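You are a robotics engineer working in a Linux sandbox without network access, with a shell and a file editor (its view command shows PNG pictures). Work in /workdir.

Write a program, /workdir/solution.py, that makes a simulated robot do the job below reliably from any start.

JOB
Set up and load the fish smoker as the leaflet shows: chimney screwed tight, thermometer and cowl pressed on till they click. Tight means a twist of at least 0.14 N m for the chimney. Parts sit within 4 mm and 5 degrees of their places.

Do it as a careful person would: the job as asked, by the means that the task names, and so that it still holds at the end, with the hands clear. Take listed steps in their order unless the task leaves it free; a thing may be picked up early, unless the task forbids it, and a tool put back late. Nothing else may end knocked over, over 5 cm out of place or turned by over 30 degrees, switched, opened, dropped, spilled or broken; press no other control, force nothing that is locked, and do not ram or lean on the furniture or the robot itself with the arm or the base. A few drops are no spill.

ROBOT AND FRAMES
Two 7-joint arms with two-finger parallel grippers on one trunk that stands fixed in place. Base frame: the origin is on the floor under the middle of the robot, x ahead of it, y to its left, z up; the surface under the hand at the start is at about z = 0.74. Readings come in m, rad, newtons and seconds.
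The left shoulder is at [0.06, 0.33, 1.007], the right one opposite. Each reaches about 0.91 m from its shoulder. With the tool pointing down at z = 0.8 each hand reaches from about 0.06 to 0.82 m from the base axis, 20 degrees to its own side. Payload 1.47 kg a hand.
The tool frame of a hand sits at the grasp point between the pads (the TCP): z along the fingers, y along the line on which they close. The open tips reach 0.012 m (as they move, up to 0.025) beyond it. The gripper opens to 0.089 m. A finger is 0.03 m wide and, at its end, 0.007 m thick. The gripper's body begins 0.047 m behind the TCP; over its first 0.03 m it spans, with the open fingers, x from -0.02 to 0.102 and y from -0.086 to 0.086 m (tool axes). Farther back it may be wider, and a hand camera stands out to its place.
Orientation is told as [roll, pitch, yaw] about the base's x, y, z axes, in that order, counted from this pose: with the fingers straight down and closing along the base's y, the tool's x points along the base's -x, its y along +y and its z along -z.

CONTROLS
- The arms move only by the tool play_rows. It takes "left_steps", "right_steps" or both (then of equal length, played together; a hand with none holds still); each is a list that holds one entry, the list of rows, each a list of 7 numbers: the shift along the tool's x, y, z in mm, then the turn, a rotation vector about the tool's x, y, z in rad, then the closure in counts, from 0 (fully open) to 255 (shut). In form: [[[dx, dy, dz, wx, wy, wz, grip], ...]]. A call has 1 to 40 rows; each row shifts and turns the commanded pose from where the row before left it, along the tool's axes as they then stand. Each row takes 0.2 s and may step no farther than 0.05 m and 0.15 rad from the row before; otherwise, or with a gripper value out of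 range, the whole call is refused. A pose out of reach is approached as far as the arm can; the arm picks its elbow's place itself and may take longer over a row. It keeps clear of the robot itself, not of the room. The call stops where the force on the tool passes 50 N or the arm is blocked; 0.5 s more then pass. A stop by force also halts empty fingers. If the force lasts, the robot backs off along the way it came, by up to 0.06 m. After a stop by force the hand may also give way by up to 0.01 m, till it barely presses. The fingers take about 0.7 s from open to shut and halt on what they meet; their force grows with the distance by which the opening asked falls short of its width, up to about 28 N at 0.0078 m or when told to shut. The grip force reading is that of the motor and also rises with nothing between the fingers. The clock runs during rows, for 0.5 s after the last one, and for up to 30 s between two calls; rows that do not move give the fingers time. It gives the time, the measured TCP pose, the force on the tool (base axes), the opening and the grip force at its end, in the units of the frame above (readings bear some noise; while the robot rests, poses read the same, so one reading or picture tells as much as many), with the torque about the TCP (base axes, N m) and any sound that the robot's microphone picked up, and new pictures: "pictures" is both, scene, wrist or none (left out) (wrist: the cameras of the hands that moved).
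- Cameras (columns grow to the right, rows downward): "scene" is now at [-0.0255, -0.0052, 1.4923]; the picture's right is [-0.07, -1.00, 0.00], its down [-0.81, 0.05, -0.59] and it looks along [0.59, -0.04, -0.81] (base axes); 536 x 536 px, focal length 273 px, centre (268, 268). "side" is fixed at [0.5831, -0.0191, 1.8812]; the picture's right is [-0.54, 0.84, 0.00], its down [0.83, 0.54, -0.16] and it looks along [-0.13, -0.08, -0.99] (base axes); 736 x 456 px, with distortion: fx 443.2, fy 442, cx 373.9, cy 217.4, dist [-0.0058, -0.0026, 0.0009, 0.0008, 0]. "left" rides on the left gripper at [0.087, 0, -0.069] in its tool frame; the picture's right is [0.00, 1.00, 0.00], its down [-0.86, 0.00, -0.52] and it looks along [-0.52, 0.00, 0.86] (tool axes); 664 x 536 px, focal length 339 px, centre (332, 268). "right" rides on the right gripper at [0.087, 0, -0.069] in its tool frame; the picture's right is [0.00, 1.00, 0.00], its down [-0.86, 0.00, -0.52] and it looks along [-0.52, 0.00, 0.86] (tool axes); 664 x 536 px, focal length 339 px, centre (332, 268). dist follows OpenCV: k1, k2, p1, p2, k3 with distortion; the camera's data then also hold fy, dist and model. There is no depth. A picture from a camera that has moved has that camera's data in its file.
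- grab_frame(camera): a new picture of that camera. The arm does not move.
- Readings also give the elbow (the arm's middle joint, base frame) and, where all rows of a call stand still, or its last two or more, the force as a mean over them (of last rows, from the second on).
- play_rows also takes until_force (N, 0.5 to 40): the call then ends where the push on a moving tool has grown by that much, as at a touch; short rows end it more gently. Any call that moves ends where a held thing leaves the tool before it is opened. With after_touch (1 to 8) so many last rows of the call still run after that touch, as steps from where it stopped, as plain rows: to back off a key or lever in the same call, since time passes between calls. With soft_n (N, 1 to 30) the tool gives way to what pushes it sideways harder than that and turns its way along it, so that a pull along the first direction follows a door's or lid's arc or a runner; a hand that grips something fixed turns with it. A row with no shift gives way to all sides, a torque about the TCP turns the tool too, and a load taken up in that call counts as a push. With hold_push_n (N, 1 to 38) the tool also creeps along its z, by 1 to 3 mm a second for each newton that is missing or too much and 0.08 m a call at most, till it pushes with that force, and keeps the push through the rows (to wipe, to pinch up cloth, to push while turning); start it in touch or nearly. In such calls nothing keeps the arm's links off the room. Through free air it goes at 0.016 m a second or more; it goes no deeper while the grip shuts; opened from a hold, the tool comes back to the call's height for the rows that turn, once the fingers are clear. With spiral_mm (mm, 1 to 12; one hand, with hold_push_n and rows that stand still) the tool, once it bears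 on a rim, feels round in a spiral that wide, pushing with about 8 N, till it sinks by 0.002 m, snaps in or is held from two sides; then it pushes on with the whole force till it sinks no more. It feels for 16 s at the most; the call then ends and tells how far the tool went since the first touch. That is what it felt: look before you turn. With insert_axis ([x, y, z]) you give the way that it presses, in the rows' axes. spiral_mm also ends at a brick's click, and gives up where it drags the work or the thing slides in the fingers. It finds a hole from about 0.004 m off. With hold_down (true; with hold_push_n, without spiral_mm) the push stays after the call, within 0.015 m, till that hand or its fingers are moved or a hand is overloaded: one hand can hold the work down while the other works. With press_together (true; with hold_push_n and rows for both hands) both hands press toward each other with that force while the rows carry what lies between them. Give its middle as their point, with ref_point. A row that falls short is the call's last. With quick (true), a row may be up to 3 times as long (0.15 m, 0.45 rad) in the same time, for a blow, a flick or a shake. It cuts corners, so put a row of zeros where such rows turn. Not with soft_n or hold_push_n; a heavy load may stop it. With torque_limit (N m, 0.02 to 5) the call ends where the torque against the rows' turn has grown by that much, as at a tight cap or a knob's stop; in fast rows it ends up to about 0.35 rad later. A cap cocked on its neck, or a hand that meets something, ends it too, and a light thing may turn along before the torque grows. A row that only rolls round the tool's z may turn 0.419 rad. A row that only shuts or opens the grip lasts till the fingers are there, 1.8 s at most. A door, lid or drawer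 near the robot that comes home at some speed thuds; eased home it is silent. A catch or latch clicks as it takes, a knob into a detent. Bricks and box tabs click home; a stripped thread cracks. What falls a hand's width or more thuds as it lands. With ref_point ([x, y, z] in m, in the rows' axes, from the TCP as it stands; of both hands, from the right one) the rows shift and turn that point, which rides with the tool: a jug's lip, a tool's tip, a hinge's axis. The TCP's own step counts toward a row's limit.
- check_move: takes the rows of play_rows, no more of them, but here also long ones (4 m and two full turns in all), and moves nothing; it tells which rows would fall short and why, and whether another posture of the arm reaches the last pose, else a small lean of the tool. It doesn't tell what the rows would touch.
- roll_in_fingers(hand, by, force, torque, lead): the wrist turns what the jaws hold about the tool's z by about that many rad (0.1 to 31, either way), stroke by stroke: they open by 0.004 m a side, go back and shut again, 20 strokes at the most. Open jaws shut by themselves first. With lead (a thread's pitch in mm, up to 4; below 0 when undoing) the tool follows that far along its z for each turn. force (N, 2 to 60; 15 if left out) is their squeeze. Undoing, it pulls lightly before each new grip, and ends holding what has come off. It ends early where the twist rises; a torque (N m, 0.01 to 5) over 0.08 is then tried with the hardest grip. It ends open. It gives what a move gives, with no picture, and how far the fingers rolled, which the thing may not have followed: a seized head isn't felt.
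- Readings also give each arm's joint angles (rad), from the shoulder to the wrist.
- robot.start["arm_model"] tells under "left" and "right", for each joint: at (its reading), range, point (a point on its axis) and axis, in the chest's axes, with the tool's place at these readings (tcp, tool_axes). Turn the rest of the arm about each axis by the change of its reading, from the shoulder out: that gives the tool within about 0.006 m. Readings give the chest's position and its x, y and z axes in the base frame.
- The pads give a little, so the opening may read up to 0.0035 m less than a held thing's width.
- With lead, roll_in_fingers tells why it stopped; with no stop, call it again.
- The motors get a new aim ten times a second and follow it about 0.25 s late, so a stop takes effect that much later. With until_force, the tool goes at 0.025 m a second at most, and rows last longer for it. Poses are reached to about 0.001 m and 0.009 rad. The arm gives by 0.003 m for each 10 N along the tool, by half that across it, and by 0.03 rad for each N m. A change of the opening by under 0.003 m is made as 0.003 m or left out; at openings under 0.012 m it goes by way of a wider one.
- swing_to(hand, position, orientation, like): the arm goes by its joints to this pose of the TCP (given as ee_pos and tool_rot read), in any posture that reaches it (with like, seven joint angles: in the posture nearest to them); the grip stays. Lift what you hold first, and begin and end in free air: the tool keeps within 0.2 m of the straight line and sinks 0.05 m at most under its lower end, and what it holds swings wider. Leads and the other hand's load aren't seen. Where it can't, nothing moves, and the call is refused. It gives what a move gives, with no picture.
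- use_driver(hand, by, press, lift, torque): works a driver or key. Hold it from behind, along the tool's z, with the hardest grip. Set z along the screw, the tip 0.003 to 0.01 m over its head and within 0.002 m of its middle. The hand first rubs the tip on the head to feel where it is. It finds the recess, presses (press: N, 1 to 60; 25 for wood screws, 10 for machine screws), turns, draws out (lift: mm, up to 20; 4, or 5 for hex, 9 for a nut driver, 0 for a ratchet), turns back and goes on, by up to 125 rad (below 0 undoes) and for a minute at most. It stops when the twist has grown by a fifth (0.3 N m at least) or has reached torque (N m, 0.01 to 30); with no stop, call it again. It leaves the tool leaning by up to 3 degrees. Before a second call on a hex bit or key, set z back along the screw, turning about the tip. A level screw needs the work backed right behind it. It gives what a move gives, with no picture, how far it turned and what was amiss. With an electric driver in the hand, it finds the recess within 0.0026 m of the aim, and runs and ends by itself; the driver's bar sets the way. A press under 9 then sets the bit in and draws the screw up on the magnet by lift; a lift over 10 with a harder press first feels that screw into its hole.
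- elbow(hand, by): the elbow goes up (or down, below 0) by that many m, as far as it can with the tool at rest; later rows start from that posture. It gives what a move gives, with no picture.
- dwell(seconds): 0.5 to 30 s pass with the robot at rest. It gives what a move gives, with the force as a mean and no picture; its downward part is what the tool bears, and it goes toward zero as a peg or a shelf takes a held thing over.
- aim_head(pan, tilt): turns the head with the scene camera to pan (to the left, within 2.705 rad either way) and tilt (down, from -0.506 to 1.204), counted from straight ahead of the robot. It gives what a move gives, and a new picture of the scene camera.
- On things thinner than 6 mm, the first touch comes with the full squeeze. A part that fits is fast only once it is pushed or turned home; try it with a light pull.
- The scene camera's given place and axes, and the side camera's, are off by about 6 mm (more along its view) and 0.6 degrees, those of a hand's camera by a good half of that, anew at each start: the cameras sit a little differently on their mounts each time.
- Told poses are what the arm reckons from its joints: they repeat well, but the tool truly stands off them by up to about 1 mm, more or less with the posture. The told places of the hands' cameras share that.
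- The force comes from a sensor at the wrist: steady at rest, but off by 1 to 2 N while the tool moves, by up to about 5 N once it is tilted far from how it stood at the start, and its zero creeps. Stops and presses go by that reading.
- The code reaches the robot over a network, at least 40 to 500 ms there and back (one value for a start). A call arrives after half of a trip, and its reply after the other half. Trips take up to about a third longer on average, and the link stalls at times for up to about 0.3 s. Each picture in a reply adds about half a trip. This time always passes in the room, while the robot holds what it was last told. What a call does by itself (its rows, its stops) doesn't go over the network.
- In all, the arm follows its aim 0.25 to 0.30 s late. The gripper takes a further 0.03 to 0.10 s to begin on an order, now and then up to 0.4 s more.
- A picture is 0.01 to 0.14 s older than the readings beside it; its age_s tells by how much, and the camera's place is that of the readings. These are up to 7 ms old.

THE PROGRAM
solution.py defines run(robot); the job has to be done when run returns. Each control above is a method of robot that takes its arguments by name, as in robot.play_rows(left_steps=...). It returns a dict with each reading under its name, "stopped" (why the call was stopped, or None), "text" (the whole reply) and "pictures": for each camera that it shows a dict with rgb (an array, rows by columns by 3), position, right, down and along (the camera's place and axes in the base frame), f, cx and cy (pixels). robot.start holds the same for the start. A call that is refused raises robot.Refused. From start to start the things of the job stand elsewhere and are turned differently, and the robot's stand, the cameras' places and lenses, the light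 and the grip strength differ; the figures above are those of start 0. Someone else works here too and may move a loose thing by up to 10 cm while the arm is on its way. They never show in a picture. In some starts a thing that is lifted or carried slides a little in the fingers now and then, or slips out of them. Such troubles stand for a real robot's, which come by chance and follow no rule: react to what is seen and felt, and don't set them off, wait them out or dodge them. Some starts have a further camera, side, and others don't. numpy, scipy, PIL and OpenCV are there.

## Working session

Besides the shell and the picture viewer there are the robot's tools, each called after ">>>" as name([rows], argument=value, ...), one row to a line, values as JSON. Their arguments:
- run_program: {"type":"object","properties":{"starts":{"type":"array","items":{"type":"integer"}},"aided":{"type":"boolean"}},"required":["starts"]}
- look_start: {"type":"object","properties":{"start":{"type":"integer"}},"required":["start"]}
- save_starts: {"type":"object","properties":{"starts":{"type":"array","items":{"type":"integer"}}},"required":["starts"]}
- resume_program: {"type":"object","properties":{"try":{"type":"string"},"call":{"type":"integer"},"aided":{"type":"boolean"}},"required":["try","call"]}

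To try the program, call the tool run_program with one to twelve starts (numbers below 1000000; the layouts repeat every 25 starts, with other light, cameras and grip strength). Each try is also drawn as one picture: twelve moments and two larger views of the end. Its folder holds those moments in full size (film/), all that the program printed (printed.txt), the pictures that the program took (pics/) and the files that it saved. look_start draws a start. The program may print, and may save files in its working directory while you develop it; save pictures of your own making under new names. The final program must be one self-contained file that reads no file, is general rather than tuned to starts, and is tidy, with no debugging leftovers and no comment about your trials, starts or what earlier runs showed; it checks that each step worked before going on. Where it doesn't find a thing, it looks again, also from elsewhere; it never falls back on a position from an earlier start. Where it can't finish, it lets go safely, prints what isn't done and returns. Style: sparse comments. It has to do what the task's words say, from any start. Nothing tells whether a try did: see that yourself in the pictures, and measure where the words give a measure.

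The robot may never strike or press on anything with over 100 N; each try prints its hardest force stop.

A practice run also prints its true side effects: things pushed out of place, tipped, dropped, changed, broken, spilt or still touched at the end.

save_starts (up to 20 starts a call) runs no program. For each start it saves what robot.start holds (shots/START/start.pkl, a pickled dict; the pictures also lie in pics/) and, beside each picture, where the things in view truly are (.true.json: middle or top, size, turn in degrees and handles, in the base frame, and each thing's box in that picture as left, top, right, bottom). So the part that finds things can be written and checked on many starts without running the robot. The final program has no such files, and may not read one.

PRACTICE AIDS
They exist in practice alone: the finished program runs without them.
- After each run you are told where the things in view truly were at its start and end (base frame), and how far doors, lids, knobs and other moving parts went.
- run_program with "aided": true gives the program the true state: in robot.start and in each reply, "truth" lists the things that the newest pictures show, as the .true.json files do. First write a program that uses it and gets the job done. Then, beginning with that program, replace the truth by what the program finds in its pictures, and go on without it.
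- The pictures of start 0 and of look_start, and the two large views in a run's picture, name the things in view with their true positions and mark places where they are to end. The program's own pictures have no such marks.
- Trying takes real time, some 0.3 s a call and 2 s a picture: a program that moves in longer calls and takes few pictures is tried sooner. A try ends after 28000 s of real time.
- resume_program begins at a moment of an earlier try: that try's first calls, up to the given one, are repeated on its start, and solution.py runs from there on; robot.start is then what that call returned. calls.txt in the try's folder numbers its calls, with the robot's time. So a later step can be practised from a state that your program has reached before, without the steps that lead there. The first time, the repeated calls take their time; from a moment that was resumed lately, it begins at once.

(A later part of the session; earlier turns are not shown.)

```bash
cd /workdir; cat src/70_job.py; cat src/60_plan.py src/65_find.py
```

```text
# ---------------------------------------------------------------- the scene and the plans

class Scene:
    def __init__(self, robot):
        self.state = {"sounds": set(), **robot.start}
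        self.hands = [Hand(robot, self.state, name) for name in ("left", "right")]
        self.box = Part("fire box", BOX)
        self.stand, self.board = Part("rod stand", STAND, turns=1), Part("board", BOARD, turns=1)
        self.pans = [Part("wood chip pan", PAN, self.box, flat(x, 0, 9.5), PAN_GRIPS, floor=4, rise=60) for x in (31, -31)]
        self.plate = Part("drip plate", PLATE, self.box, flat(0, 0, 38), PLATE_GRIPS,
                          floor=10, rise=35, proud=6, spread=(8, 8, 8, 8, 8, 5))
        self.chamber = Part("smoke chamber", CHAMBER, self.box, flat(0, 0, 45), CHAMBER_GRIPS, floor=4, rise=45, proud=6)
        rod = dict(grips=ROD_GRIPS, rise=125, proud=3.4, slants=(45, -45, 90, -90), spread=(7, 7, 1.5, 0.3, 2, 3))
        self.sprats = [Part("sprat rod", SPRATS, self.chamber, SLOTS[i], **rod) for i in (0, 2, 3, 5)]
        self.salmon = [Part("salmon rod", SALMON, self.chamber, SLOTS[i], **rod) for i in (1, 4)]
        self.lid = Part("smoker lid", LID, self.chamber, flat(0, 0, 130), LID_GRIPS, turns=1, floor=4, rise=50, proud=6)
        fitting = dict(turns=12, spread=(5, 5, 4, 8, 8, 0))
        self.chimney = Part("chimney", CHIMNEY, self.lid, flat(*COLLAR, 35), CHIMNEY_GRIPS, CHIMNEY_HOLDS,
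                            rise=45, near=20, rest=6.3, proud=11, **fitting)
        self.thermometer = Part("thermometer", THERMOMETER, self.lid, flat(*PORT, 13), THERMOMETER_GRIPS, THERMOMETER_HOLDS,
                                rise=60, near=38, proud=15, **fitting)
        self.cowl = Part("chimney cowl", COWL, self.chimney, flat(0, 0, 30.5), COWL_GRIPS, COWL_HOLDS,
                         rise=40, near=18, proud=9, **fitting)
        self.rods, self.fittings = self.sprats + self.salmon, [self.chimney, self.thermometer, self.cowl]
        self.large = [self.box, self.stand, self.board, *self.pans, self.plate, self.chamber, self.lid]
        self.parts = self.large + self.rods + self.fittings

    def other(self, hand):
        return self.hands[hand is self.hands[0]]

    def things(self, *but):
        return [(p.shape, p.pose) for p in self.parts if p.local is not None and p not in but]

    def obstacles(self, *but):
        """The things, the leaflet that leans behind the fire box, and the wall to the right of the table."""
        if self.box.local is None:
            return self.things(*but)
        x, y = self.box.pose[:2, 3]
        return self.things(*but) + [(LEAFLET, pose((x + 125, y, TABLE), 0.42 * Y)), (WALL, pose((x, y - 650, TABLE)))]

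    def locate(self, atlas, part):
        """Searches the overview for a part that stands upright; tells whether it was found."""
        twins = [p.pose for p in self.parts if p.shape is part.shape and p is not part and p.local is not None]
        T, score = find_upright(atlas, part, part.seat[2, 3] if part.done else TABLE + part.floor, twins)
        self.log("locate", part, atlas.views, T, score)
        if score < FOUND:
            return False
        if part.local is not None and norm(T[:3, 3] - part.pose[:3, 3]) < 5 and angle(T[:3, 0], part.pose[:3, 0]) < rad(2):
            return True
        if part.done:
            part, T = self.box, T @ inv(part.pose) @ self.box.pose
        part.set(T if part.grips else flat(*T[:2, 3], TABLE, yaw_of(T)), None)
        return True

    def patches(self, atlas, part):
        """Places at which the colour of a fitting shows on the table, or that of a rod's tab at any height."""
        x, y = np.moveaxis(atlas.places - self.box.pose[:2, 3], 2, 0)
        if part.round:
            size, levels, near = 36, [TABLE + 25], (x > -300) & (x < 135) & (np.abs(y) < 340)
            things = self.things(part, self.board, self.stand, *self.rods, *self.fittings)
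        else:
            size, levels, near = 16, TABLE + np.arange(12, 160, 16), (x > -250) & (x < 200) & (np.abs(y - 150) < 370)
            things = self.obstacles(part, self.stand)
        allowed = np.array([near] * len(levels))
        for (mask, z), (shape, T) in itertools.product(zip(allowed, levels), things):
            places = np.c_[atlas.places[mask], np.full(mask.sum(), z - size / 2)]
            mask[mask] = shape.distance(apply(inv(T), places)) > 4
        return atlas.blobs(part.shape.colour, size, levels, allowed)

    def suspects(self, atlas, part):
        """Places at which a small part may lie, the last known one first.
        One that was dropped may also lie on the smoker, where its colour does not stand out."""
        centres = self.patches(atlas, part)
        if part.round:
            if part.setbacks and self.lid.done:
                centres += list(apply(self.lid.pose, grid(range(-90, 91, 45), (-45, 0, 45), [25])))
            fits = sorted([find_loose(atlas.views, part, centre, self.things(part)) for centre in centres], key=second, reverse=True)
            centres = [T[:3, 3] for T, score in fits if score > 0.15]
        else:
            centres += [(self.chamber.pose @ slot @ part.core)[:3, 3] for slot in SLOTS]
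        kept = [] if part.local is None else [part.centre]
        taken = [rod.centre for rod in self.rods if rod.local is not None]
        for centre in centres:
            if all(norm(centre - other) > 18 for other in kept + taken):
                kept.append(centre)
        return kept[:4 if part.round else 8]

    def hang_rods(self, views):
        """The rods hang on the stand's hooks; those with the orange fish carry the salmon."""
        hooks = [self.stand.pose @ flat(x, 0, 98) for x in HOOKS]
        hooks.sort(key=lambda T: tint(views, orange, apply(T, grid((-5, 5), (-40, -28, 28, 40), (0, -20)))))
        for rod, T in zip(self.rods, hooks):
            rod.set(T, self.stand)

    def way(self, hand, goal):
        """A clear path from where the hand is, with its load, or None."""
        balls = np.vstack([gripper_balls(hand.opening)] + ([hand.load.balls(hand.load.local)] if hand.load else []))
        return route(hand.chain, hand.pose, goal, balls, self.obstacles(hand.load) + [(OPEN_HAND, self.other(hand).pose)])

    def passable(self, hand, part, grip, goal):
        """Whether the hand could carry the part to the goal with this grip while the other one rests."""
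        balls = np.vstack([gripper_balls(grip.width), part.balls(inv(grip.pose))])
        things = self.obstacles(part) + [(OPEN_HAND, self.other(hand).rest)]
        return route(hand.chain, part.pose @ grip.pose, goal, balls, things) is not None

    def picks(self, hand, part, grips):
        """The grips that this hand can take, cheapest first."""
        poses = np.array([part.pose @ g.pose for g in grips])
        cost = np.array([g.cost for g in grips]) + np.where(poses[:, 2, 2] < -0.45, 0, np.inf)
        for T in part.failed:
            alike = (poses[:, :3, 1] @ T[:3, 1]) ** 8 + np.maximum(1 - norm(rotvec(inv(T) @ poses), axis=1) / 0.6, 0)
            cost += 2 * alike * (norm(poses[:, :3, 3] - T[:3, 3], axis=1) < 25)
        free = np.flatnonzero(np.isfinite(cost))
        if len(free):
            widths = [grips[i].wide for i in free]
            cost[free] += rate(hand.chain, poses[free], widths, self.obstacles(part), HOVER)
        return [(cost[i], grips[i]) for i in np.argsort(cost) if np.isfinite(cost[i])]

    def slants(self, part):
        """The ways by which the part slides into its seat freely."""
        skin, things = part.balls(np.eye(4)), self.things(part)
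        return [0] + [x for x in part.slants if clearance(
            [part.above(part.near + s * (part.rise - part.near), s * x) for s in np.linspace(0, 1, 12)], skin, things).min() > 0.5]

    def puts(self, hand, part, grips):
        """The ways to seat the part with these grips: cost, grip, turn in the seat, and slant."""
        ways = list(itertools.product(grips, part.turns))
        poses = np.array([part.seat @ turn @ grip.pose for grip, turn in ways])
        cost = rate(hand.chain, poses, [grip.width + 2 * RELEASE for grip, _ in ways], self.obstacles(part), CLEAR)
        slants = self.slants(part)
        ways = [(c + 0.7 * bool(x), grip, turn, x) for c, (grip, turn) in zip(cost, ways) if np.isfinite(c) for x in slants]
        reach = hand.chain.solve([part.above(part.rise, x) @ turn @ grip.pose for _, grip, turn, x in ways])[1] if ways else []
        return sorted([(way[0] + c / 2, *way[1:]) for way, c in zip(ways, reach) if np.isfinite(c)], key=first)

    def plan(self, part, hands=()):
        """The cheapest way to take the part to its seat: cost, hand and grip."""
        options = []
        for hand in hands or self.hands:
            picks = {grip: cost for cost, grip in self.picks(hand, part, part.grips)[:32]}
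            if picks:
                options += [(cost + picks[grip], hand, grip, part.above(part.rise, x) @ turn @ grip.pose)
                            for cost, grip, turn, x in self.puts(hand, part, picks)]
        for cost, hand, grip, goal in sorted(options, key=first)[:12]:
            if self.passable(hand, part, grip, goal):
                return cost, hand, grip
        return np.inf, None, None

    def meeting(self, giver, part, held):
        """Where the other hand can take a turned part along its axis: the giver's pose and the taker's grip."""
        taker, things = self.other(giver), self.obstacles(part)
        grips = [g for g in part.grips if g.cost == 0]
        n, wide = len(grips), grips[0].wide
        aloft, jaws = pose(2000 * Z), Balls(gripper_balls(part.holds[0].width + 2 * RELEASE))
        room = np.min([clearance([aloft @ backed(g.pose, b) for g in grips], gripper_balls(wide), [(jaws, aloft @ backed(held, a))])
                       for a, b in ((0, 0), (0, 25), (20, 0), (40, 0))], 0)
        pair = np.where(room > 1, 6 / (np.maximum(room, 0) + 2), np.inf)[(np.arange(n) - np.arange(n)[:, None]) % n]
        spins = np.array([flat(0, 0, 0, 2 * np.pi * i / n) for i in range(n)])
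        axes = [axis for axis in directions(70) if axis[2] > -0.05 and axis[1] * taker.side > 0.2]
        best = np.inf, None, None
        for spot in self.box.pose[:3, 3] * Y + [(400, 0, 900), (380, 0, 980), (440, 0, 1050)]:
            for T in [along(spot, axis) for axis in axes]:
                crossing = giver.side * (spot[1] - backed(T @ spins @ held, 250)[:, 1, 3])
                gives = rate(giver.chain, T @ spins @ held, [89] * n, things, CLEAR) + np.maximum(crossing + 60, 0) / 30
                if np.isfinite(gives).any():
                    takes = rate(taker.chain, T @ spins @ grips[0].pose, [wide] * n, things, HOVER)
                    cost = gives[:, None] + takes + pair
                    i, j = np.unravel_index(cost.argmin(), cost.shape)
                    best = min(best, (cost[i, j], T @ spins[i] @ held, grips[(j - i) % n]), key=first)
            if best[0] < 4:
                break
        return best

    def plan_handover(self, part, hands):
        """The cheapest grip by which one hand can pass a turned part to the other: cost, hand and grip."""
        options = [(cost + seat[0], hand, grip) for hand in hands
                   for seat in self.puts(self.other(hand), part, part.grips[:1])[:1]
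                   for cost, grip in self.picks(hand, part, part.holds)[:8]]
        for cost, hand, grip in sorted(options, key=first):
            more, goal, _ = self.meeting(hand, part, grip.pose)
            if more < np.inf and self.passable(hand, part, grip, goal):
                return cost + more + 3, hand, grip
        return np.inf, None, None

    def choose(self, part, hands):
        direct = self.plan(part, hands)
        return min(direct, self.plan_handover(part, hands), key=first) if part.holds and direct[0] > 6 else direct

    def free_places(self, part):
        """Places and their bases at which the part could wait: a slot for a rod, else its own place or the tray."""
        if part in self.rods:
            return [(slot, self.chamber) for slot in SLOTS]
        lying = pose(turn=part.pose[:3, :3])
        height = 4 - part.balls(lying)[:, 2].min()
        spots = [part.pose[:3, 3], *apply(self.stand.pose, grid((90, 30, -30), (-115, -190), [height]))]
        return [(flat(*spot, yaw) @ lying, None) for spot in spots for yaw in rad((0, 90, -90, 45, -45, 135, -135, 180))]

    def stopover(self, part, earlier=()):
        """A free place and its base from which the part can get to its seat, once the earlier parts are in theirs."""
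        stood, best = (part.pose, part.on), (np.inf, None)
        for spot in self.free_places(part):
            with part.bound_for(*spot):
                T = part.seat
                free = clearance(part.above(5), part.balls(np.eye(4)), self.things(part))[0] > 2.5
                cost = self.plan(part)[0] if free else np.inf
            if cost < best[0]:
                part.set(T, None)
                with foreseen(earlier):
                    best = min(best, (cost + self.choose(part, self.hands)[0], spot), key=first)
                part.set(*stood)
            if best[0] < (9 if part.round else 4):
                break
        return best[1]

    def pressing(self, part):
        """A hand, and the pose at which its shut fingertips rest on the middle of the fitting."""
        top, options = apply(part.seat, Z * part.shape.bounds[1][2]), []
        for hand, lean in itertools.product(self.hands, (0, 15)):
            edge = 12 if lean and part is self.thermometer else 0
            poses = np.array([tool(top, yaw, rad(lean)) @ pose((edge, 0, -tip_reach(0))) for yaw in rad(AROUND)])
            cost = rate(hand.chain, poses, [0] * len(poses), self.obstacles(part), CLEAR) + lean / 4
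            options += [(c + 0.3 * norm(rotvec(inv(T) @ hand.pose)) + norm(T - hand.pose) / 500, hand, T) for c, T in zip(cost, poses)]
        cost, hand, T = min(options, key=first)
        if cost == np.inf:
            raise Trouble(f"no hand can press on the {part.name}")
        return hand, T

    def viewpoints(self, point):
        """A hand, and poses from which it sees the point close up from three sides."""
        options = []
        for hand, back in itertools.product(self.hands, (80, 120)):
            yaws, leans = rad(grid(range(0, 360, 20), (0, 20))).T
            poses = backed(np.array([tool(point, *turn) for turn in zip(yaws, leans)]), back)
            cost = rate(hand.chain, poses, [89] * len(poses), self.obstacles(), 0, 10) + leans + back / 40
            total, chosen = 0, []
            for _ in range(3):
                i = cost.argmin()
                total, chosen = total + min(cost[i], 20), chosen + [i] * int(cost[i] < np.inf)
                cost = cost + 4 * np.maximum(1.9 - np.abs(wrap(yaws - yaws[i])), 0)
            options.append((total, hand, poses[chosen]))
        _, hand, poses = min(options, key=first)
        if len(poses) < 2:
            raise Trouble("no hand gets near enough for a look")
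        return hand, poses

    def share(self, parts):
        """Deals out their places among like parts, and sorts them so that none stands in the way of a later one."""
        places, costs = [part.place for part in parts], np.zeros((len(parts), len(parts)))
        for (i, part), (j, place) in itertools.product(enumerate(parts), enumerate(places)):
            part.place = place
            costs[i, j] = min(self.plan(part)[0], 100)
        for i, j in zip(*linear_sum_assignment(costs ** 2)):
            parts[i].place = places[j]

        def cost_as_last(last):
            with foreseen([part for part in parts if part is not last]):
                return self.plan(last)[0]

        return sorted(parts, key=cost_as_last, reverse=True)


# ---------------------------------------------------------------- planning

HOVER, APPROACH, CLEAR, RELEASE = 65.0, 35.0, 42.0, 3.0
CLUTTER = Shape([oblong(1000, 1000, 55)], [block(1000, 1000, 0, 55)]), pose(TABLE * Z)
OPEN_HAND = Balls(gripper_balls(89))


def backed(poses, by):
    return poses @ pose(-Z * by)


def sweep(a, b, long_way, bend):
    """Poses from a to b, turning about the vertical the short or the long way, on a path bent aside."""
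    whole = Rotation.from_matrix(b[:3, :3] @ a[:3, :3].T)
    spin = wrap(2 * np.arctan2(*whole.as_quat()[2:]))
    tilt = (Rotation.from_rotvec(-spin * Z) * whole).as_rotvec()
    spin -= long_way * np.copysign(2 * np.pi, spin)
    way = b[:3, 3] - a[:3, 3]
    n = 2 + int(max((norm(way) + 2 * norm(bend)) / 35, np.hypot(spin, norm(tilt)) / 0.135))
    return np.array([pose(a[:3, 3] + s * way + np.sin(np.pi * s) * bend, s * spin * Z) @ pose(turn=s * tilt)
                     @ pose(turn=a[:3, :3]) for s in np.linspace(0, 1, n)])


def route(chain, start, goal, balls, things):
    """A low, clear way: straight up, across above any small thing that is not known, straight down.
    At the edge of the reach it leaves the last of the climb till it is under way."""
    def clear(path):
        return clearance(path, balls, [*things, CLUTTER]).min() > 10

    inward = unit((chain.shoulder - (start[:3, 3] + goal[:3, 3]) / 2) * [1, 1, 0])
    for bend, long_way in itertools.product((0, 70, 150), (False, True)):
        paths = (sweep(*[shifted(T, Z * max(0, level - T[2, 3])) for T in (start, goal)], long_way, bend * inward)
                 for level in np.arange(min(goal[2, 3], 950), 1200, 15))
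        for path in itertools.islice(filter(clear, paths), 0, 5, 2):
            for _ in range(5):
                reached = np.isfinite(chain.solve(path)[1])
                if reached[int(path[0, 2, 3] <= start[2, 3]):].all():
                    return [*path, goal]
                path[:, 2, 3] -= min(15, path[0, 2, 3] - start[2, 3]) * np.maximum(1 - np.arange(len(path)) / 3, 0)
                if not reached[3:].all() or not clear(path):
                    break
    return None


def rate(chain, poses, widths, things, back, margin=0.0):
    """The cost of working at each pose, infinite where it is out of reach, or blocked on the way back or up."""
    room = np.full(len(poses), np.inf)
    ways = [(by, 0) for by in (0, 15, 30) if by < back] + list(itertools.product({0, back}, (0, 12, 25, 45, 70, 100, 140)))
    for width, (by, up) in itertools.product(set(widths), ways):
        mine = (np.array(widths) == width) & (room > margin)
        if mine.any():
            room[mine] = np.minimum(room[mine], clearance(shifted(backed(poses[mine], by), up * Z), gripper_balls(width), things))
    cost, free = np.full(len(poses), np.inf), room > margin
    if free.any():
        reach = chain.solve(np.vstack([poses[free], backed(poses[free], back)]))[1].reshape(2, -1).mean(0)
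        cost[free] = 5 / (room[free] + 0.5) + reach
    return cost


# ---------------------------------------------------------------- finding

SEEN, FOUND, LIKELY, SURE = 0.28, 0.33, 0.4, 0.48


def likeness(views, shape, T, score):
    return score + (0.3 * (tint(views, shape.colour, apply(T, shape.marks)) - 0.5) if shape.colour else 0)


def best_fit(views, shape, T, spreads, others, pivot=np.eye(4), lead=0.06):
    """Fits within each spread in turn; a wider one counts only where it fits better by the lead."""
    fits = [fit(views, shape, T, spread, others, pivot) for spread in spreads]
    return max(fits, key=lambda found: found[1] + lead * (found is fits[0]))


def find_upright(atlas, part, level, twins):
    """The best pose of a part that stands on the level, away from its twins, and how well it fits. Ties go to its
    last pose, or to the way the smoker faces. What the robot does not move itself can only have been pushed a little."""
    known = [] if part.local is None else [part.pose]
    heading = known[0][:3, 0] if known else (-0.3, -1, 0)
    guesses = [T @ flat(0, 0, 0, yaw) for T in atlas.guess_upright(part.shape, level, 4 + len(twins)) + known for yaw in (0, np.pi)
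               if all(norm(T[:2, 3] - twin[:2, 3]) > 35 for twin in twins)]
    if part.done or len(part.turns) == 2:
        guesses = [T for T in guesses if T[:3, 0] @ heading > 0]
    if known and not part.grips:
        guesses = [T for T in guesses if norm(T - part.pose) < 120 and angle(T[:3, 0], heading) < rad(40)]
    fits = [fit(atlas.views, part.shape, T, part.spread) for T in guesses]
    return max([(T, likeness(atlas.views, part.shape, T, score)) for T, score in fits], default=(None, 0),
               key=lambda f: f[1] + 0.025 * (f[0][:3, 0] @ heading > 0) + 0.05 * any(norm(f[0] - T) < 10 for T in known))


def find_loose(views, part, centre, things):
    """The best pose of a fitting, or of a rod with its tab, near the centre where it rests on something; and its fit."""
    def judged(T, mm, degrees):
        T, score = fit(views, part.shape, T, (mm, mm, mm, degrees, degrees, degrees * (not part.round)), things, part.core)
        room = clearance(T, part.balls(np.eye(4)), things)[0]
        taken = any(norm(((U - T) @ part.core)[:3, 3]) < 14 for shape, U in things if shape in (SPRATS, SALMON))
        return T, likeness(views, part.shape, T, score) - 0.02 * max(0, abs(room) - 4) - taken

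    poses = [along(centre, axis) for axis in (Z, -Z, *directions(130))]
    if part.round:
        poses, keep = guess_shifts(views, part.shape, poses, centre, (24, 24, 21)), 6
    else:
        poses = [T @ flat(0, 0, 0, spin) @ inv(part.core) for T in poses if T[2, 2] > -0.3 for spin in rad(range(0, 180, 18))]
        poses, keep = guess_shifts(views, TAB, poses, centre, (15, 15, 15)), 14
    guesses = []
    for T in poses:
        if len(guesses) < keep and all(norm(rotvec(inv(U) @ T @ part.turns), axis=1).min() > rad(26) for U in guesses):
            guesses.append(T)
    fits = sorted([judged(T, 4, 12) for T in guesses], key=second)
    return max([judged(T, 2, 5) for T, _ in fits[-3:]], key=second)
```

```bash
cd /workdir; cat src/40_parts.py; cat src/20_see.py
```

```text
# ---------------------------------------------------------------- the parts

def corners(a, b):
    return [(x * a, y * b) for x in (1, -1) for y in (1, -1)]


def rod_shape(fish):
    ends = [line((0, y, z), (1.8, y, z), 0.45) for y, z in ((66.9, 3.7), (66.9, -3.8), (10.4, 24.6), (10.8, 3.9))]
    ends += [line((2.2, 57.5, 3.7), (2.2, 66, 3.7), 1.6), line((2.2, 12, 3.7), (2.2, 19, 3.7), 2.3)]
    return Shape([*TAB_EDGES, mirrored(np.vstack(ends)), *[oblong(5.2, 1.1, 4.6, 0.4, 1.2, (0, y)) for y in (55, -55)]],
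                 [*TAB.blocks, *fish, *[block(5.3, 1.15, -4.8, 4.7, (0, y)) for y in (55, -55)]],
                 black, grid([0], (-6, 0, 6), (9, 14, 19)))


BOX = Shape([oblong(119, 79, 54.7, 2), oblong(107, 67, 45, 2, 8),
             *[oblong(30.3, 35.3, 14.7, 1, 4, (x, 0)) for x in (31, -31)],
             mirrored(np.vstack([line((63, 36, 37.4), (75, 36, 37.4), 3), line((62, 37, 37.4), (62, 50, 37.4), 3),
                                 line((65, 56.2, 47), (80, 56.2, 47), 3), line((81, 40, 47), (81, 55, 47), 3)]))],
            [*walls(119, 79, 3, 0, 54.7), *walls(119, 79, 12, 0, 45), block(119, 79, 0, 7),
             *[block(9.5, 10.1, 0, 37.4, at) for at in corners(71.5, 46.1)]])
PAN = Shape([oblong(24.8, 29.7, 22, 4, 3), oblong(23.8, 28.7, 22, 4, 3), oblong(24.8, 29.7, 0.5, 4, 6)],
            [block(24.8, 29.7, 0, 22)], wood, grid((-15, 0, 15), (-20, 0, 20), [20]))
PLATE = Shape([oblong(74.8, 49.8, 8.2, 3, 4), oblong(72.2, 47.4, 2.9, 5), oblong(19.7, 2.85, 25.8, 0.5, 2),
               uprights(19.7, 2.85, 8, 25, 3)],
              [block(74.8, 49.8, 0, 2.7), *walls(74.8, 49.8, 1, 0, 8.2), block(19.7, 2.85, 0, 25.8)])
SLOTS = [flat(x, 0, 103) for x in range(-80, 81, 32)]
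NOTCH = np.vstack([line((4.75, 58.3, 110), (4.75, 63, 110), 2), line((3.25, 58.3, 99), (3.25, 58.3, 106), 2),
                   line((0, 58.3, 99), (3, 58.3, 99)), line((5, 58.3, 110), (16, 58.3, 110))])
CHAMBER = Shape([oblong(113, 73, 135, 1, 4), oblong(110, 70, 135, 1, 8), oblong(110, 70, 0, 1, 5),
                 uprights(113, 73, 12, 133, 8), uprights(110, 70, 2, 85, 5),
                 *[mirrored(NOTCH) + [slot[0, 3], 0, 0, 0, 0, 0] for slot in SLOTS]],
                [*walls(113, 73, 3, 0, 135), *[block(110, 2.35, 89, 99, (0, y)) for y in (60.65, -60.65)],
                 *[block(7.5, 29.5, 100, 114, (x, 0)) for x in (120.5, -120.5)]])
TAB_EDGES = oblong(2.85, 10.4, 24.6, 1, 2), uprights(2.85, 10.4, 6, 22, 3)
TAB = Shape([*TAB_EDGES, *[mirrored(line((2.2, 1, z), (2.2, 19, z), 3)) for z in (3.7, -3.8)]],
            [block(2.3, 67, -3.9, 3.8), block(2.9, 10.6, 0, 24.8)])
SPRATS = rod_shape([block(8, 15, -80, 8, (0, y)) for y in (32, -32)])
SALMON = rod_shape([block(7, 13, -73, 7, (0, y)) for y in (34, -34)])
HOOKS = (np.arange(6) - 2.5) * 41
STAND = Shape([*[line((-124, y, 103.6), (124, y, 103.6)) for y in (58, 63, -58, -63)],
               oblong(141, 166, 12.3, 12, 8, (0, -85))],
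              [*[block(124.6, 2.5, 84, 94, (0, y)) for y in (60.5, -60.5)],
               *[block(3, 6, 0, 98, at) for at in corners(121.6, 60.5)],
               *(np.array(walls(140, 165, 6, 0, 12.3)) - 85 * Y), block(140, 165, 0, 4, (0, -85))],
              black, grid(HOOKS, (-6, 6), [116]))
PORT, COLLAR = (-64, 0), (68, 0)
LID = Shape([oblong(115, 75, 8.6, 2), oblong(8.8, 34.8, 37.6, 2, 3), ring(7.9, 21.3, 24, PORT), ring(3.9, 21.3, 16, PORT),
             ring(12.3, 18.3, 36, COLLAR), ring(9.1, 17.3, 24, COLLAR)],
            [block(115, 75, 0, 8.6), block(8.7, 34.5, 24, 39), block(7, 7, 0, 21, PORT), block(10, 10, 0, 17, COLLAR)])
BOARD = Shape([oblong(100, 30, 12, 3), ring(9, 46, 20, (-68, 0))], [block(100, 30, 0, 12), block(9, 9, 0, 46, (-68, 0))],
              wood, grid(range(-92, 93, 23), (-23, 23), [12]))
LEAFLET = Shape([oblong(100, 330, 290)], [block(100, 330, -50, 290, (100, 0))])
WALL = Shape([oblong(900, 100, 900)], [block(900, 100, 0, 900)])
CHIMNEY = Round([(16.8, -26, -10), (14, -10, 12), (18, 12, 16), (14, 16, 26)],
                [(16.8, -26), (16.8, -10), (18, 12), (18, 16), (14, 26), (10, 26), (13.5, -26)],
                black, grid((-8, 8), (-8, 8), (-20, 0, 20)))
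THERMOMETER = Round([(18.7, 8, 21.5), (2, -22, 8)], [(17.3, 8), (18.7, 9.3), (18.7, 20.5), (17.1, 22), (1.5, 22), (2, -22)],
                    steel, grid((-11, 0, 11), (-11, 0, 11), [15]))
COWL = Round([(18.7, -14.5, -2), (12, -2, 4), (21, 4, 7), (12, 7, 10), (4, 10, 13)],
             [(18.7, -14.5), (18.7, -2), (21, 4), (21, 7)], brass, grid((-11, 0, 11), (-11, 0, 11), (-8, 5)))


class Grip:
    """A tool pose in a part's frame. The pads' middle line meets the point `at`, `bite` from their tips;
    they come down with a `gap` to either side."""

    def __init__(self, at, yaw, lean, width, bite, gap=5.0, floor=-np.inf, roll=0, cost=0.0):
        T = tool(at, rad(yaw), rad(lean)) @ flat(0, 0, 0, rad(roll))
        T[2, 3] = max(at[2], floor + bite * np.cos(rad(lean)) + 16 * abs(np.sin(rad(lean))))
        self.pose = T @ pose(Z * (bite - tip_reach(width)))
        self.width, self.wide, self.bite, self.cost = width, width + 2 * gap, bite, cost + 5 - gap


class Held:
    """The grip that a hand has on its load."""

    def __init__(self, hand):
        self.pose, self.width = inv(hand.load.local), hand.opening


def grips(at, yaws, leans, *shape, cost=0.0, **limits):
    return [Grip(at, yaw, lean, *shape, cost=cost + abs(lean) / 60 + (lean < 0) / 2, **limits) for yaw in yaws for lean in leans]


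AROUND, LEANS = range(0, 360, 15), (0, 15, 25, 35, 45, 55, -15, -30)
PAN_GRIPS = [g for side, yaws, width in ((X, (0, 180), 59.4), (Y, (90, 270), 49.6)) for off in (0, 14, -14) for gap in (5, 3)
             for g in grips(off * side + 17 * Z, yaws, LEANS[:5], width, 6, gap, floor=9.5, cost=abs(off) / 7)]
PLATE_GRIPS = grips((0, 0, 17), (0, 180), LEANS, 8, 9, floor=6)
CHAMBER_GRIPS = [g for y in (71.5, -71.5) for g in grips((0, y, 125), (0, 180), LEANS[:3], 3, 10, floor=114)]
ROD_GRIPS = grips((0, 0, 18), (90, 270), LEANS, 6, 7.5)
LID_GRIPS = grips((0, 0, 31), (90, 270), LEANS, 17.4, 12, floor=13)
CHIMNEY_GRIPS = grips((0, 0, 21), AROUND, (0,), 28, 4)
# Leaning forward would put the camera over the dial, from where the stem's slant does not show.
THERMOMETER_GRIPS = [g for bite, gap in ((7, 5), (4, 3)) for g in grips((0, 0, 15), AROUND, (0, -15, -30, -45), 38, bite, gap)]
COWL_GRIPS = [g for bite, gap in ((10, 5), (6, 3)) for g in grips((0, 0, 5.5), AROUND, (0, 15, 30, -15, -30), 42, bite, gap)]
CHIMNEY_HOLDS = [Grip((0, 0, -18), yaw, lean, 33.6, bite, gap, cost=(10 - bite) / 8)
                 for yaw in AROUND for lean in range(75, 301, 15) for bite, gap in ((10, 5), (5, 5), (5, 3))]
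THERMOMETER_HOLDS = [Grip((0, 0, z), yaw, lean, 4, 9, cost=-z / 20) for yaw in AROUND for lean in range(90, 271, 15)
                     for z in (-8, -12, -16) if z + 15.5 * abs(np.sin(rad(lean))) - 9 * np.cos(rad(lean)) < 4]
COWL_HOLDS = [Grip((0, 0, -12), yaw, lean, 37.4, 7) for yaw in AROUND for lean in range(90, 271, 15)]


def any_grips(shape):
    """Grips that only move a turned part: from any side across its widest band, or from end to end."""
    (radius, *band), low, high = max(shape.stack, key=first), shape.bounds[0][2], shape.bounds[1][2]
    across = [Grip(Z * np.mean(band), yaw, lean, 2 * radius, bite, gap, cost=1)
              for yaw in AROUND for lean in range(0, 360, 15) for bite, gap in ((7, 5), (4, 3))]
    return across + [Grip(Z * (low + high) / 2, yaw, 90, high - low, bite, gap, roll=roll, cost=1.5)
                     for yaw in AROUND for roll in (90, -90) for bite, gap in ((7, 5), (4, 3))]


class Part:
    """A thing of the job. Its pose is kept relative to what carries it: a hand, another part, or the table.
    Its seat is the `place` on its `base`. The `grips` can seat it, the `holds` pass it to the other hand.
    It waits `floor` above the table, enters its seat from `rise` above it (or from there and one of the `slants`
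    aside), is measured last at `near`, should come to `rest` so high above it, and is lifted again if it stays `proud`."""

    def __init__(self, name, shape, base=None, place=None, grips=(), holds=(), turns=2, floor=0, rise=0, near=15,
                 rest=0, proud=3, slants=(), spread=(8, 8, 3, 1, 1, 5)):
        self.name, self.shape, self.base, self.place, self.grips, self.holds = name, shape, base, place, grips, holds
        self.floor, self.rise, self.near, self.rest, self.proud = floor, rise, near, rest, proud
        self.slants, self.spread = slants, spread
        self.round = isinstance(shape, Round)
        self.spares = any_grips(shape) if self.round else ()
        self.core = pose() if self.round else pose(14 * Z)
        self.turns = [flat(0, 0, 0, 2 * np.pi * i / turns) for i in range(turns)]
        self.on = self.local = None
        self.done, self.setbacks, self.failed = False, 0, []

    @property
    def pose(self):
        return self.local if self.on is None else self.on.pose @ self.local

    @property
    def centre(self):
        return (self.pose @ self.core)[:3, 3]

    @property
    def seat(self):
        return self.place if self.base is None else self.base.pose @ self.place

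    @contextlib.contextmanager
    def bound_for(self, place, base):
        """Lets a free place stand in for the seat; any grip will do for that."""
        kept = self.place, self.base, self.grips, self.holds
        self.place, self.base, self.grips, self.holds = place, base, [*self.grips, *self.holds, *self.spares], ()
        try:
            yield
        finally:
            self.place, self.base, self.grips, self.holds = kept

    def above(self, height, aside=0.0):
        return shifted(self.seat @ pose(aside * X), height * Z)

    def set(self, T, on):
        self.on, self.local = on, T if on is None else inv(on.pose) @ T

    def fasten(self):
        self.on, self.local, self.done = self.base, self.place, True

    def level(self):
        """Sets a seated part upright at its known height."""
        if self.base:
            self.base.level()
        self.set(flat(*self.pose[:2, 3], self.seat[2, 3] if self.base else TABLE, yaw_of(self.pose)), self.on)

    def balls(self, T):
        skin = self.shape.skin()
        return np.c_[apply(T, skin[:, :3]), skin[:, 3]]

    def misfit(self):
        """How far the part is beside its seat, how far its highest corner is raised, and how far it is turned."""
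        off = inv(self.seat) @ self.pose
        raised = apply(off, [(*at, 0) for at in corners(*self.shape.bounds[1][:2])])[:, 2].max()
        return norm(off[:2, 3]), raised, np.degrees(norm(rotvec(off)))


@contextlib.contextmanager
def foreseen(parts):
    """Lets the parts stand in their seats for the sake of a plan."""
    stood = [(part, part.on, part.local) for part in parts]
    for part in parts:
        part.on, part.local = part.base, part.place
    try:
        yield
    finally:
        for part, on, local in stood:
            part.on, part.local = on, local


# ---------------------------------------------------------------- shapes

def line(a, b, gap=5.0):
    """Edge samples: rows of a point and a direction."""
    a, b = np.array(a, float), np.array(b, float)
    n = max(2, int(norm(b - a) / gap))
    return np.c_[a + np.outer((np.arange(n) + 0.5) / n, b - a), np.tile(unit(b - a), (n, 1))]


def oblong(a, b, z, corner=0.0, gap=5.0, at=(0, 0)):
    sides = [line((corner - a, s * b, z), (a - corner, s * b, z), gap) for s in (1, -1)]
    sides += [line((s * a, corner - b, z), (s * a, b - corner, z), gap) for s in (1, -1)]
    return np.vstack(sides) + [*at, 0, 0, 0, 0]


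def uprights(a, b, low, high, gap=5.0):
    return mirrored(line((a, b, low), (a, b, high), gap))


def ring(r, z, n=24, at=(0, 0)):
    a = np.arange(n) * 2 * np.pi / n
    return np.c_[at[0] + r * np.cos(a), at[1] + r * np.sin(a), np.full(n, z), -np.sin(a), np.cos(a), np.zeros(n)]


def mirrored(edges):
    return np.vstack([edges * [x, y, 1, x, y, 1] for x in (1, -1) for y in (1, -1)])


def block(a, b, low, high, at=(0, 0)):
    return [[at[0] - a, at[1] - b, low], [at[0] + a, at[1] + b, high]]


def walls(a, b, thick, low, high):
    return ([block(a, thick / 2, low, high, (0, s * (b - thick / 2))) for s in (1, -1)]
            + [block(thick / 2, b, low, high, (s * (a - thick / 2), 0)) for s in (1, -1)])


class Shape:
    """Sharp edges to look for, blocks that fill the body, and marks at which a colour shows."""

    def __init__(self, edges, blocks, colour=None, marks=()):
        self.edges, self.colour, self.marks = np.vstack(edges), colour, np.array(marks, float)
        self.blocks = np.array(blocks, float)
        self.bounds = self.blocks[:, 0].min(0), self.blocks[:, 1].max(0)

    def skin(self):
        """Points on the edges of the blocks, as balls without size."""
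        points = np.vstack([grid(*[np.linspace(a, b, 2 + int((b - a) / 30)) for a, b in box.T]) for box in self.blocks])
        return np.c_[points, np.zeros(len(points))]

    def outline(self, eye):
        return self.edges

    def hides(self, points, eye):
        way = (eye - points + 1e-9)[:, None]
        t = [(side - points[:, None]) / way for side in (self.blocks[:, 0] + 0.4, self.blocks[:, 1] - 0.4)]
        enter, leave = np.minimum(*t).max(2), np.maximum(*t).min(2)
        return ((leave > enter) & (leave > 0) & (enter < 1)).any(1)

    def distance(self, points):
        out = np.maximum(self.blocks[:, 0] - points[..., None, :], points[..., None, :] - self.blocks[:, 1])
        return (norm(np.maximum(out, 0), axis=-1) + np.minimum(out.max(-1), 0)).min(-1)


class Round(Shape):
    """A turned part: stacked cylinders (radius, low, high) and circular edges (radius, height)."""

    def __init__(self, stack, rings, colour, marks):
        super().__init__([ring(r, z, int(8 + 1.3 * r)) for r, z in rings], [block(r, r, *z) for r, *z in stack], colour, marks)
        self.stack = np.array(stack, float)
        self.flanks = np.vstack([line((r, 0, low), (r, 0, high), 3) for r, low, high in stack if high - low > 3])

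    def skin(self):
        points = np.vstack([ring(r, z, 16)[:, :3] for r, *ends in self.stack for z in ends])
        return np.c_[points, np.zeros(len(points))]

    def outline(self, eye):
        r, z = self.flanks[:, 0], self.flanks[:, 2]
        spread = np.arccos(np.minimum(r / (norm(eye[:2]) + 1e-9), 1))
        sides = [np.arctan2(eye[1], eye[0]) + s * spread for s in (1, -1)]
        return np.vstack([self.edges] + [np.c_[r * np.cos(a), r * np.sin(a), z, self.flanks[:, 3:]] for a in sides])

    def hides(self, points, eye):
        steps = np.arange(1, 50, 1.5)[:, None]
        return (self.distance(points[:, None] + unit(eye - points)[:, None] * steps) < -0.3).any(1)

    def distance(self, points):
        r, z = norm(points[..., :2], axis=-1)[..., None], points[..., 2:]
        side, end = r - self.stack[:, 0], np.maximum(self.stack[:, 1] - z, z - self.stack[:, 2])
        return (np.hypot(np.maximum(side, 0), np.maximum(end, 0)) + np.minimum(np.maximum(side, end), 0)).min(-1)


# ---------------------------------------------------------------- pictures

def sample(image, pixels):
    flat_list = np.ascontiguousarray(pixels.reshape(len(pixels), -1, 2), np.float32)
    values = cv2.remap(image, flat_list, None, cv2.INTER_LINEAR, borderMode=cv2.BORDER_REPLICATE)
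    return values.reshape(pixels.shape[:-1] + image.shape[2:])


class View:
    """A picture, the camera's pose, the pixels that the gripper leaves free, and what it held (shape, pose)."""

    def __init__(self, picture, T, free=None, loads=()):
        self.rgb, self.T, self.f, self.loads = picture["rgb"], T, picture["f"], loads
        self.centre = np.array([picture["cx"], picture["cy"]]) - 0.5
        self.smooth = cv2.GaussianBlur(self.rgb.astype(np.float32), (0, 0), 0.7)
        self.free = np.ones(self.rgb.shape[:2], np.uint8) if free is None else free.copy()
        self.free[:4] = self.free[-4:] = self.free[:, :4] = self.free[:, -4:] = 0

    @property
    def eye(self):
        return self.T[:3, 3]

    def project(self, points):
        local = apply(inv(self.T), points)
        return np.clip(local[..., :2] / np.maximum(local[..., 2:], 1e-3), -9, 9) * self.f + self.centre

    def sees(self, pixels):
        return sample(self.free, pixels) > 0

    def trace(self, shape, T, others=()):
        """The shape's visible edge samples: points, pixels and normals in the picture."""
        eye = apply(inv(T), self.eye)
        edges = shape.outline(eye)
        points = apply(T, edges[:, :3])
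        pixels = self.project(points)
        tangent = self.project(apply(T, edges[:, :3] + edges[:, 3:])) - pixels
        seen = self.sees(pixels) & (norm(np.cross(edges[:, 3:], unit(eye - edges[:, :3])), axis=1) > 0.25)
        seen[seen] = ~shape.hides(edges[seen, :3], eye)
        for other, U in [*others, *[load for load in self.loads if load[0] is not shape]]:
            seen[seen] = ~other.hides(apply(inv(U), points[seen]), apply(inv(U), self.eye))
        return edges[seen, :3], pixels[seen], unit(tangent[seen, ::-1] * [-1, 1])

    def contrast(self, pixels, normals, reach):
        """Edge strength across each sample, in half pixels from -reach to reach."""
        across = np.arange(-reach - 0.5, reach + 0.6, 0.5)[:, None, None] * normals[:, None, None]
        aside = np.array([-2.0, -1, 0, 1, 2])[:, None] * (normals[:, ::-1] * [-1, 1])[:, None, None]
        strip = sample(self.smooth, pixels[:, None, None] + across + aside)
        profile = strip.mean(2)
        slant = norm(strip[:, 1:-1, 3] - strip[:, 1:-1, 1], axis=2) / 2
        return np.maximum(norm(profile[:, 2:] - profile[:, :-2], axis=2) - slant, 0) / np.sqrt(3)

    def slopes(self, T, points, normals):
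        """Pixels that the samples move along their normals for each mm and degree that the shape moves."""
        to_camera = inv(self.T) @ T
        local = apply(to_camera, points)
        rate = np.c_[normals, -np.sum(normals * local[:, :2], 1) / local[:, 2]] * self.f / local[:, 2:]
        rate = rate @ to_camera[:3, :3]
        return np.c_[rate, np.cross(points, rate) * rad(1)]


def nudged(T, step):
    return T @ pose(step[:3], rad(step[3:]))


def gather(views, shape, T, pivot, reach, others):
    slopes, strength = [np.zeros((0, 6))], [np.zeros((0, 4 * reach + 1))]
    for view in views:
        points, pixels, normals = view.trace(shape, T @ inv(pivot), others)
        if len(points):
            slopes.append(view.slopes(T, apply(inv(pivot), points), normals))
            strength.append(view.contrast(pixels, normals, reach))
    return np.vstack(slopes), np.vstack(strength)


def peaks(strength, width):
    """Offset in pixels and weight of the edge nearest to each sample."""
    offsets = (np.arange(strength.shape[1]) - strength.shape[1] // 2)[1:-1] / 2
    a, b, c = strength[:, :-2], strength[:, 1:-1], strength[:, 2:]
    merit = ((b >= a) & (b > c)) * b / (b + 5) * np.exp(-0.5 * (offsets / width) ** 2)
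    at = np.arange(len(b)), merit.argmax(1)
    return offsets[at[1]] + 0.25 * (a - c)[at] / np.minimum((a - 2 * b + c)[at], -1e-6), merit[at]


def search(slopes, strength, spread):
    """The step within the spread that lays most samples on edges."""
    rng = np.random.default_rng(0)
    merit, middle = (strength / (strength + 6)).astype(np.float32), strength.shape[1] // 2
    rows = np.arange(len(merit)) * merit.shape[1]
    steps = rng.uniform(-1, 1, (2500, 6)) * spread
    steps[0] = 0
    for blur, keep, scatter in ((3, 40, 0.22), (2, 25, 0.12), (1, 12, 0.06), (0.5, 5, 0.03), (0.5, 1, 0)):
        soft = cv2.GaussianBlur(merit, (15, 1), blur).ravel()
        at = np.clip(np.rint(2 * steps @ slopes.T) + middle, 0, 2 * middle).astype(int)
        best = steps[np.argsort(-soft[rows + at].sum(1))[:keep]]
        steps = np.vstack([best, np.repeat(best, 30, 0) + rng.normal(0, scatter, (30 * keep, 6)) * spread])
        steps = np.clip(steps, -1.2 * spread, 1.2 * spread)
    return best[0]


def fit(views, shape, T, spread, others=(), pivot=np.eye(4)):
    """Lays the shape's edges on those in the pictures. The spread tells how far the guess may be off, in mm
    and degrees along the axes of the pivot. Gives the pose and the share of the edges that were found."""
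    spread, start = np.array(spread, float), T @ pivot
    slopes, _ = gather(views, shape, start, pivot, 1, others)
    if len(slopes) < 12:
        return T, 0.0
    reach = int(np.clip(np.percentile(norm(slopes * spread, axis=1), 90) * 1.3 + 2, 3, 45))
    slopes, strength = gather(views, shape, start, pivot, reach, others)
    some = slice(None, None, 1 + len(slopes) // 700)
    total = search(slopes[some], strength[some], spread)
    for width in (1.6, 1.2, 0.9, 0.9):
        slopes, strength = gather(views, shape, nudged(start, total), pivot, 4, others)
        if len(slopes) < 12:
            return T, 0.0
        offsets, merit = peaks(strength, width)
        step, stiff = np.zeros(6), 0.1 / (spread + 1e-4) ** 2
        for _ in range(4):
            weighted = slopes.T * merit / (1 + ((offsets - slopes @ step) / 0.6) ** 2)
            step = np.linalg.solve(weighted @ slopes + np.diag(stiff), weighted @ offsets - stiff * total)
        total = total + step
    return nudged(start, total) @ inv(pivot), float(merit.mean())
```

```bash
cd /workdir; grep -n -i "chamber" runs/041_start174/log.txt | cut -c1-260; sed -n 185,215p runs/041_start174/calls.txt | cut -c1-200
```

```text
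7:47/29 locate chamber (array([ 640.9, -336.9,  742.5]), -89) 0.6
48:438/196 30 fit chamber [ 1.  -0.3  0.4  0.1 -0.2 -0.1] 0.62
49:443/200 31 glance chamber [-0.3  0.4 -0.2  0.2  0.  -0. ] 0.6
50:449/203 grip chamber right 3.2 25.6 short -0.2 lean 0 [-0.9 -0.1 -0.4] [-0.5  0.3  0.5  2.  -0.2  0.9  1.6]
51:454/206 32 held chamber [-0.9  3.   0.   1.4  0.3 -0. ] 0.22
52:Trying again: the smoke chamber does not sit in the fingers as it should.
56:510/240 locate chamber (array([ 641.5, -338.3,  742.6]), -89) 0.59
58:527/246 33 fit chamber [ 0.5 -1.   0.5 -0.2  0.1  0.1] 0.63
59:533/250 34 glance chamber [ 0.1 -0.  -0.   0.1 -0.1  0. ] 0.57
60:539/253 grip chamber right 2.8 25.3 short 0.1 lean 0 [-0.6 -0.3 -0.3] [-0.3  0.2  0.3  2.  -0.1  0.9  1.6]
65:587/283 locate chamber (array([ 608.9, -222.9,  748.3]), -94) 0.24
67:632/308 locate chamber (array([ 464.1, -368.3,  749.1]), -90) 0.25
68:672/333 locate chamber (array([582.5, -30.5, 785.6]), -91) 0.2
69:688/341 35 fit chamber [ 4.4 -3.7  3.1 -0.6 -1.  -0.3] 0.19
70:Trying again: the smoke chamber is not where it was.
74:730/367 locate chamber (array([ 473.8, -311.3,  744.7]), -89) 0.23
76:775/392 locate chamber (array([ 464.3, -368.4,  747.8]), -90) 0.24
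77:815/417 locate chamber (array([582. , -30.5, 787.4]), -92) 0.21
78:831/425 36 fit chamber [-2.2 -3.   0.8  0.2  0.5  0.2] 0.2
79:Trying again: the smoke chamber is not where it was.
83:872/451 locate chamber (array([ 473.6, -311.5,  745.3]), -89) 0.24
85:917/476 locate chamber (array([ 464.3, -368.4,  748.3]), -90) 0.25
86:957/501 locate chamber (array([582.1, -31.6, 786.3]), -92) 0.2
87:974/509 37 fit chamber [-2.5 -3.3  1.7 -0.5 -0.   0.3] 0.19
88:Trying again: the smoke chamber is not where it was.
92:1015/535 locate chamber (array([ 473.6, -311.6,  745.7]), -89) 0.24
94:1060/560 locate chamber (array([ 463.6, -346.7,  747.3]), -89) 0.24
95:1100/585 locate chamber (array([582.1, -30.3, 786.2]), -92) 0.2
96:1117/593 38 fit chamber [-2.7 -3.1  2.8 -0.6 -0.1 -0. ] 0.2
97:Giving up: the smoke chamber is not where it was.
98:Not done: smoke chamber, smoker lid, sprat rod, sprat rod, sprat rod, sprat rod, salmon rod, salmon rod, chimney, thermometer, chimney cowl
185 415.8 s grab_frame
186 417.8 s play_rows
187 418.0 s grab_frame
188 423.2 s play_rows
189 425.2 s play_rows
190 428.9 s swing_to
191 430.6 s play_rows
192 433.2 s play_rows
193 435.7 s play_rows
194 435.9 s grab_frame
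195 437.9 s play_rows
196 438.1 s grab_frame
197 439.9 s play_rows
198 441.6 s play_rows
199 443.0 s play_rows
200 443.1 s grab_frame
201 444.6 s play_rows
202 447.4 s play_rows
203 449.1 s play_rows
204 451.7 s play_rows
205 454.0 s play_rows
206 454.2 s grab_frame
207 455.9 s play_rows
208 458.3 s play_rows
209 460.6 s play_rows
210 461.9 s play_rows
211 464.2 s play_rows
212 466.5 s play_rows
213 468.1 s play_rows
214 469.6 s play_rows
215 471.9 s play_rows
```

View /workdir/runs/041_start174/f032_held_chamber.jpg

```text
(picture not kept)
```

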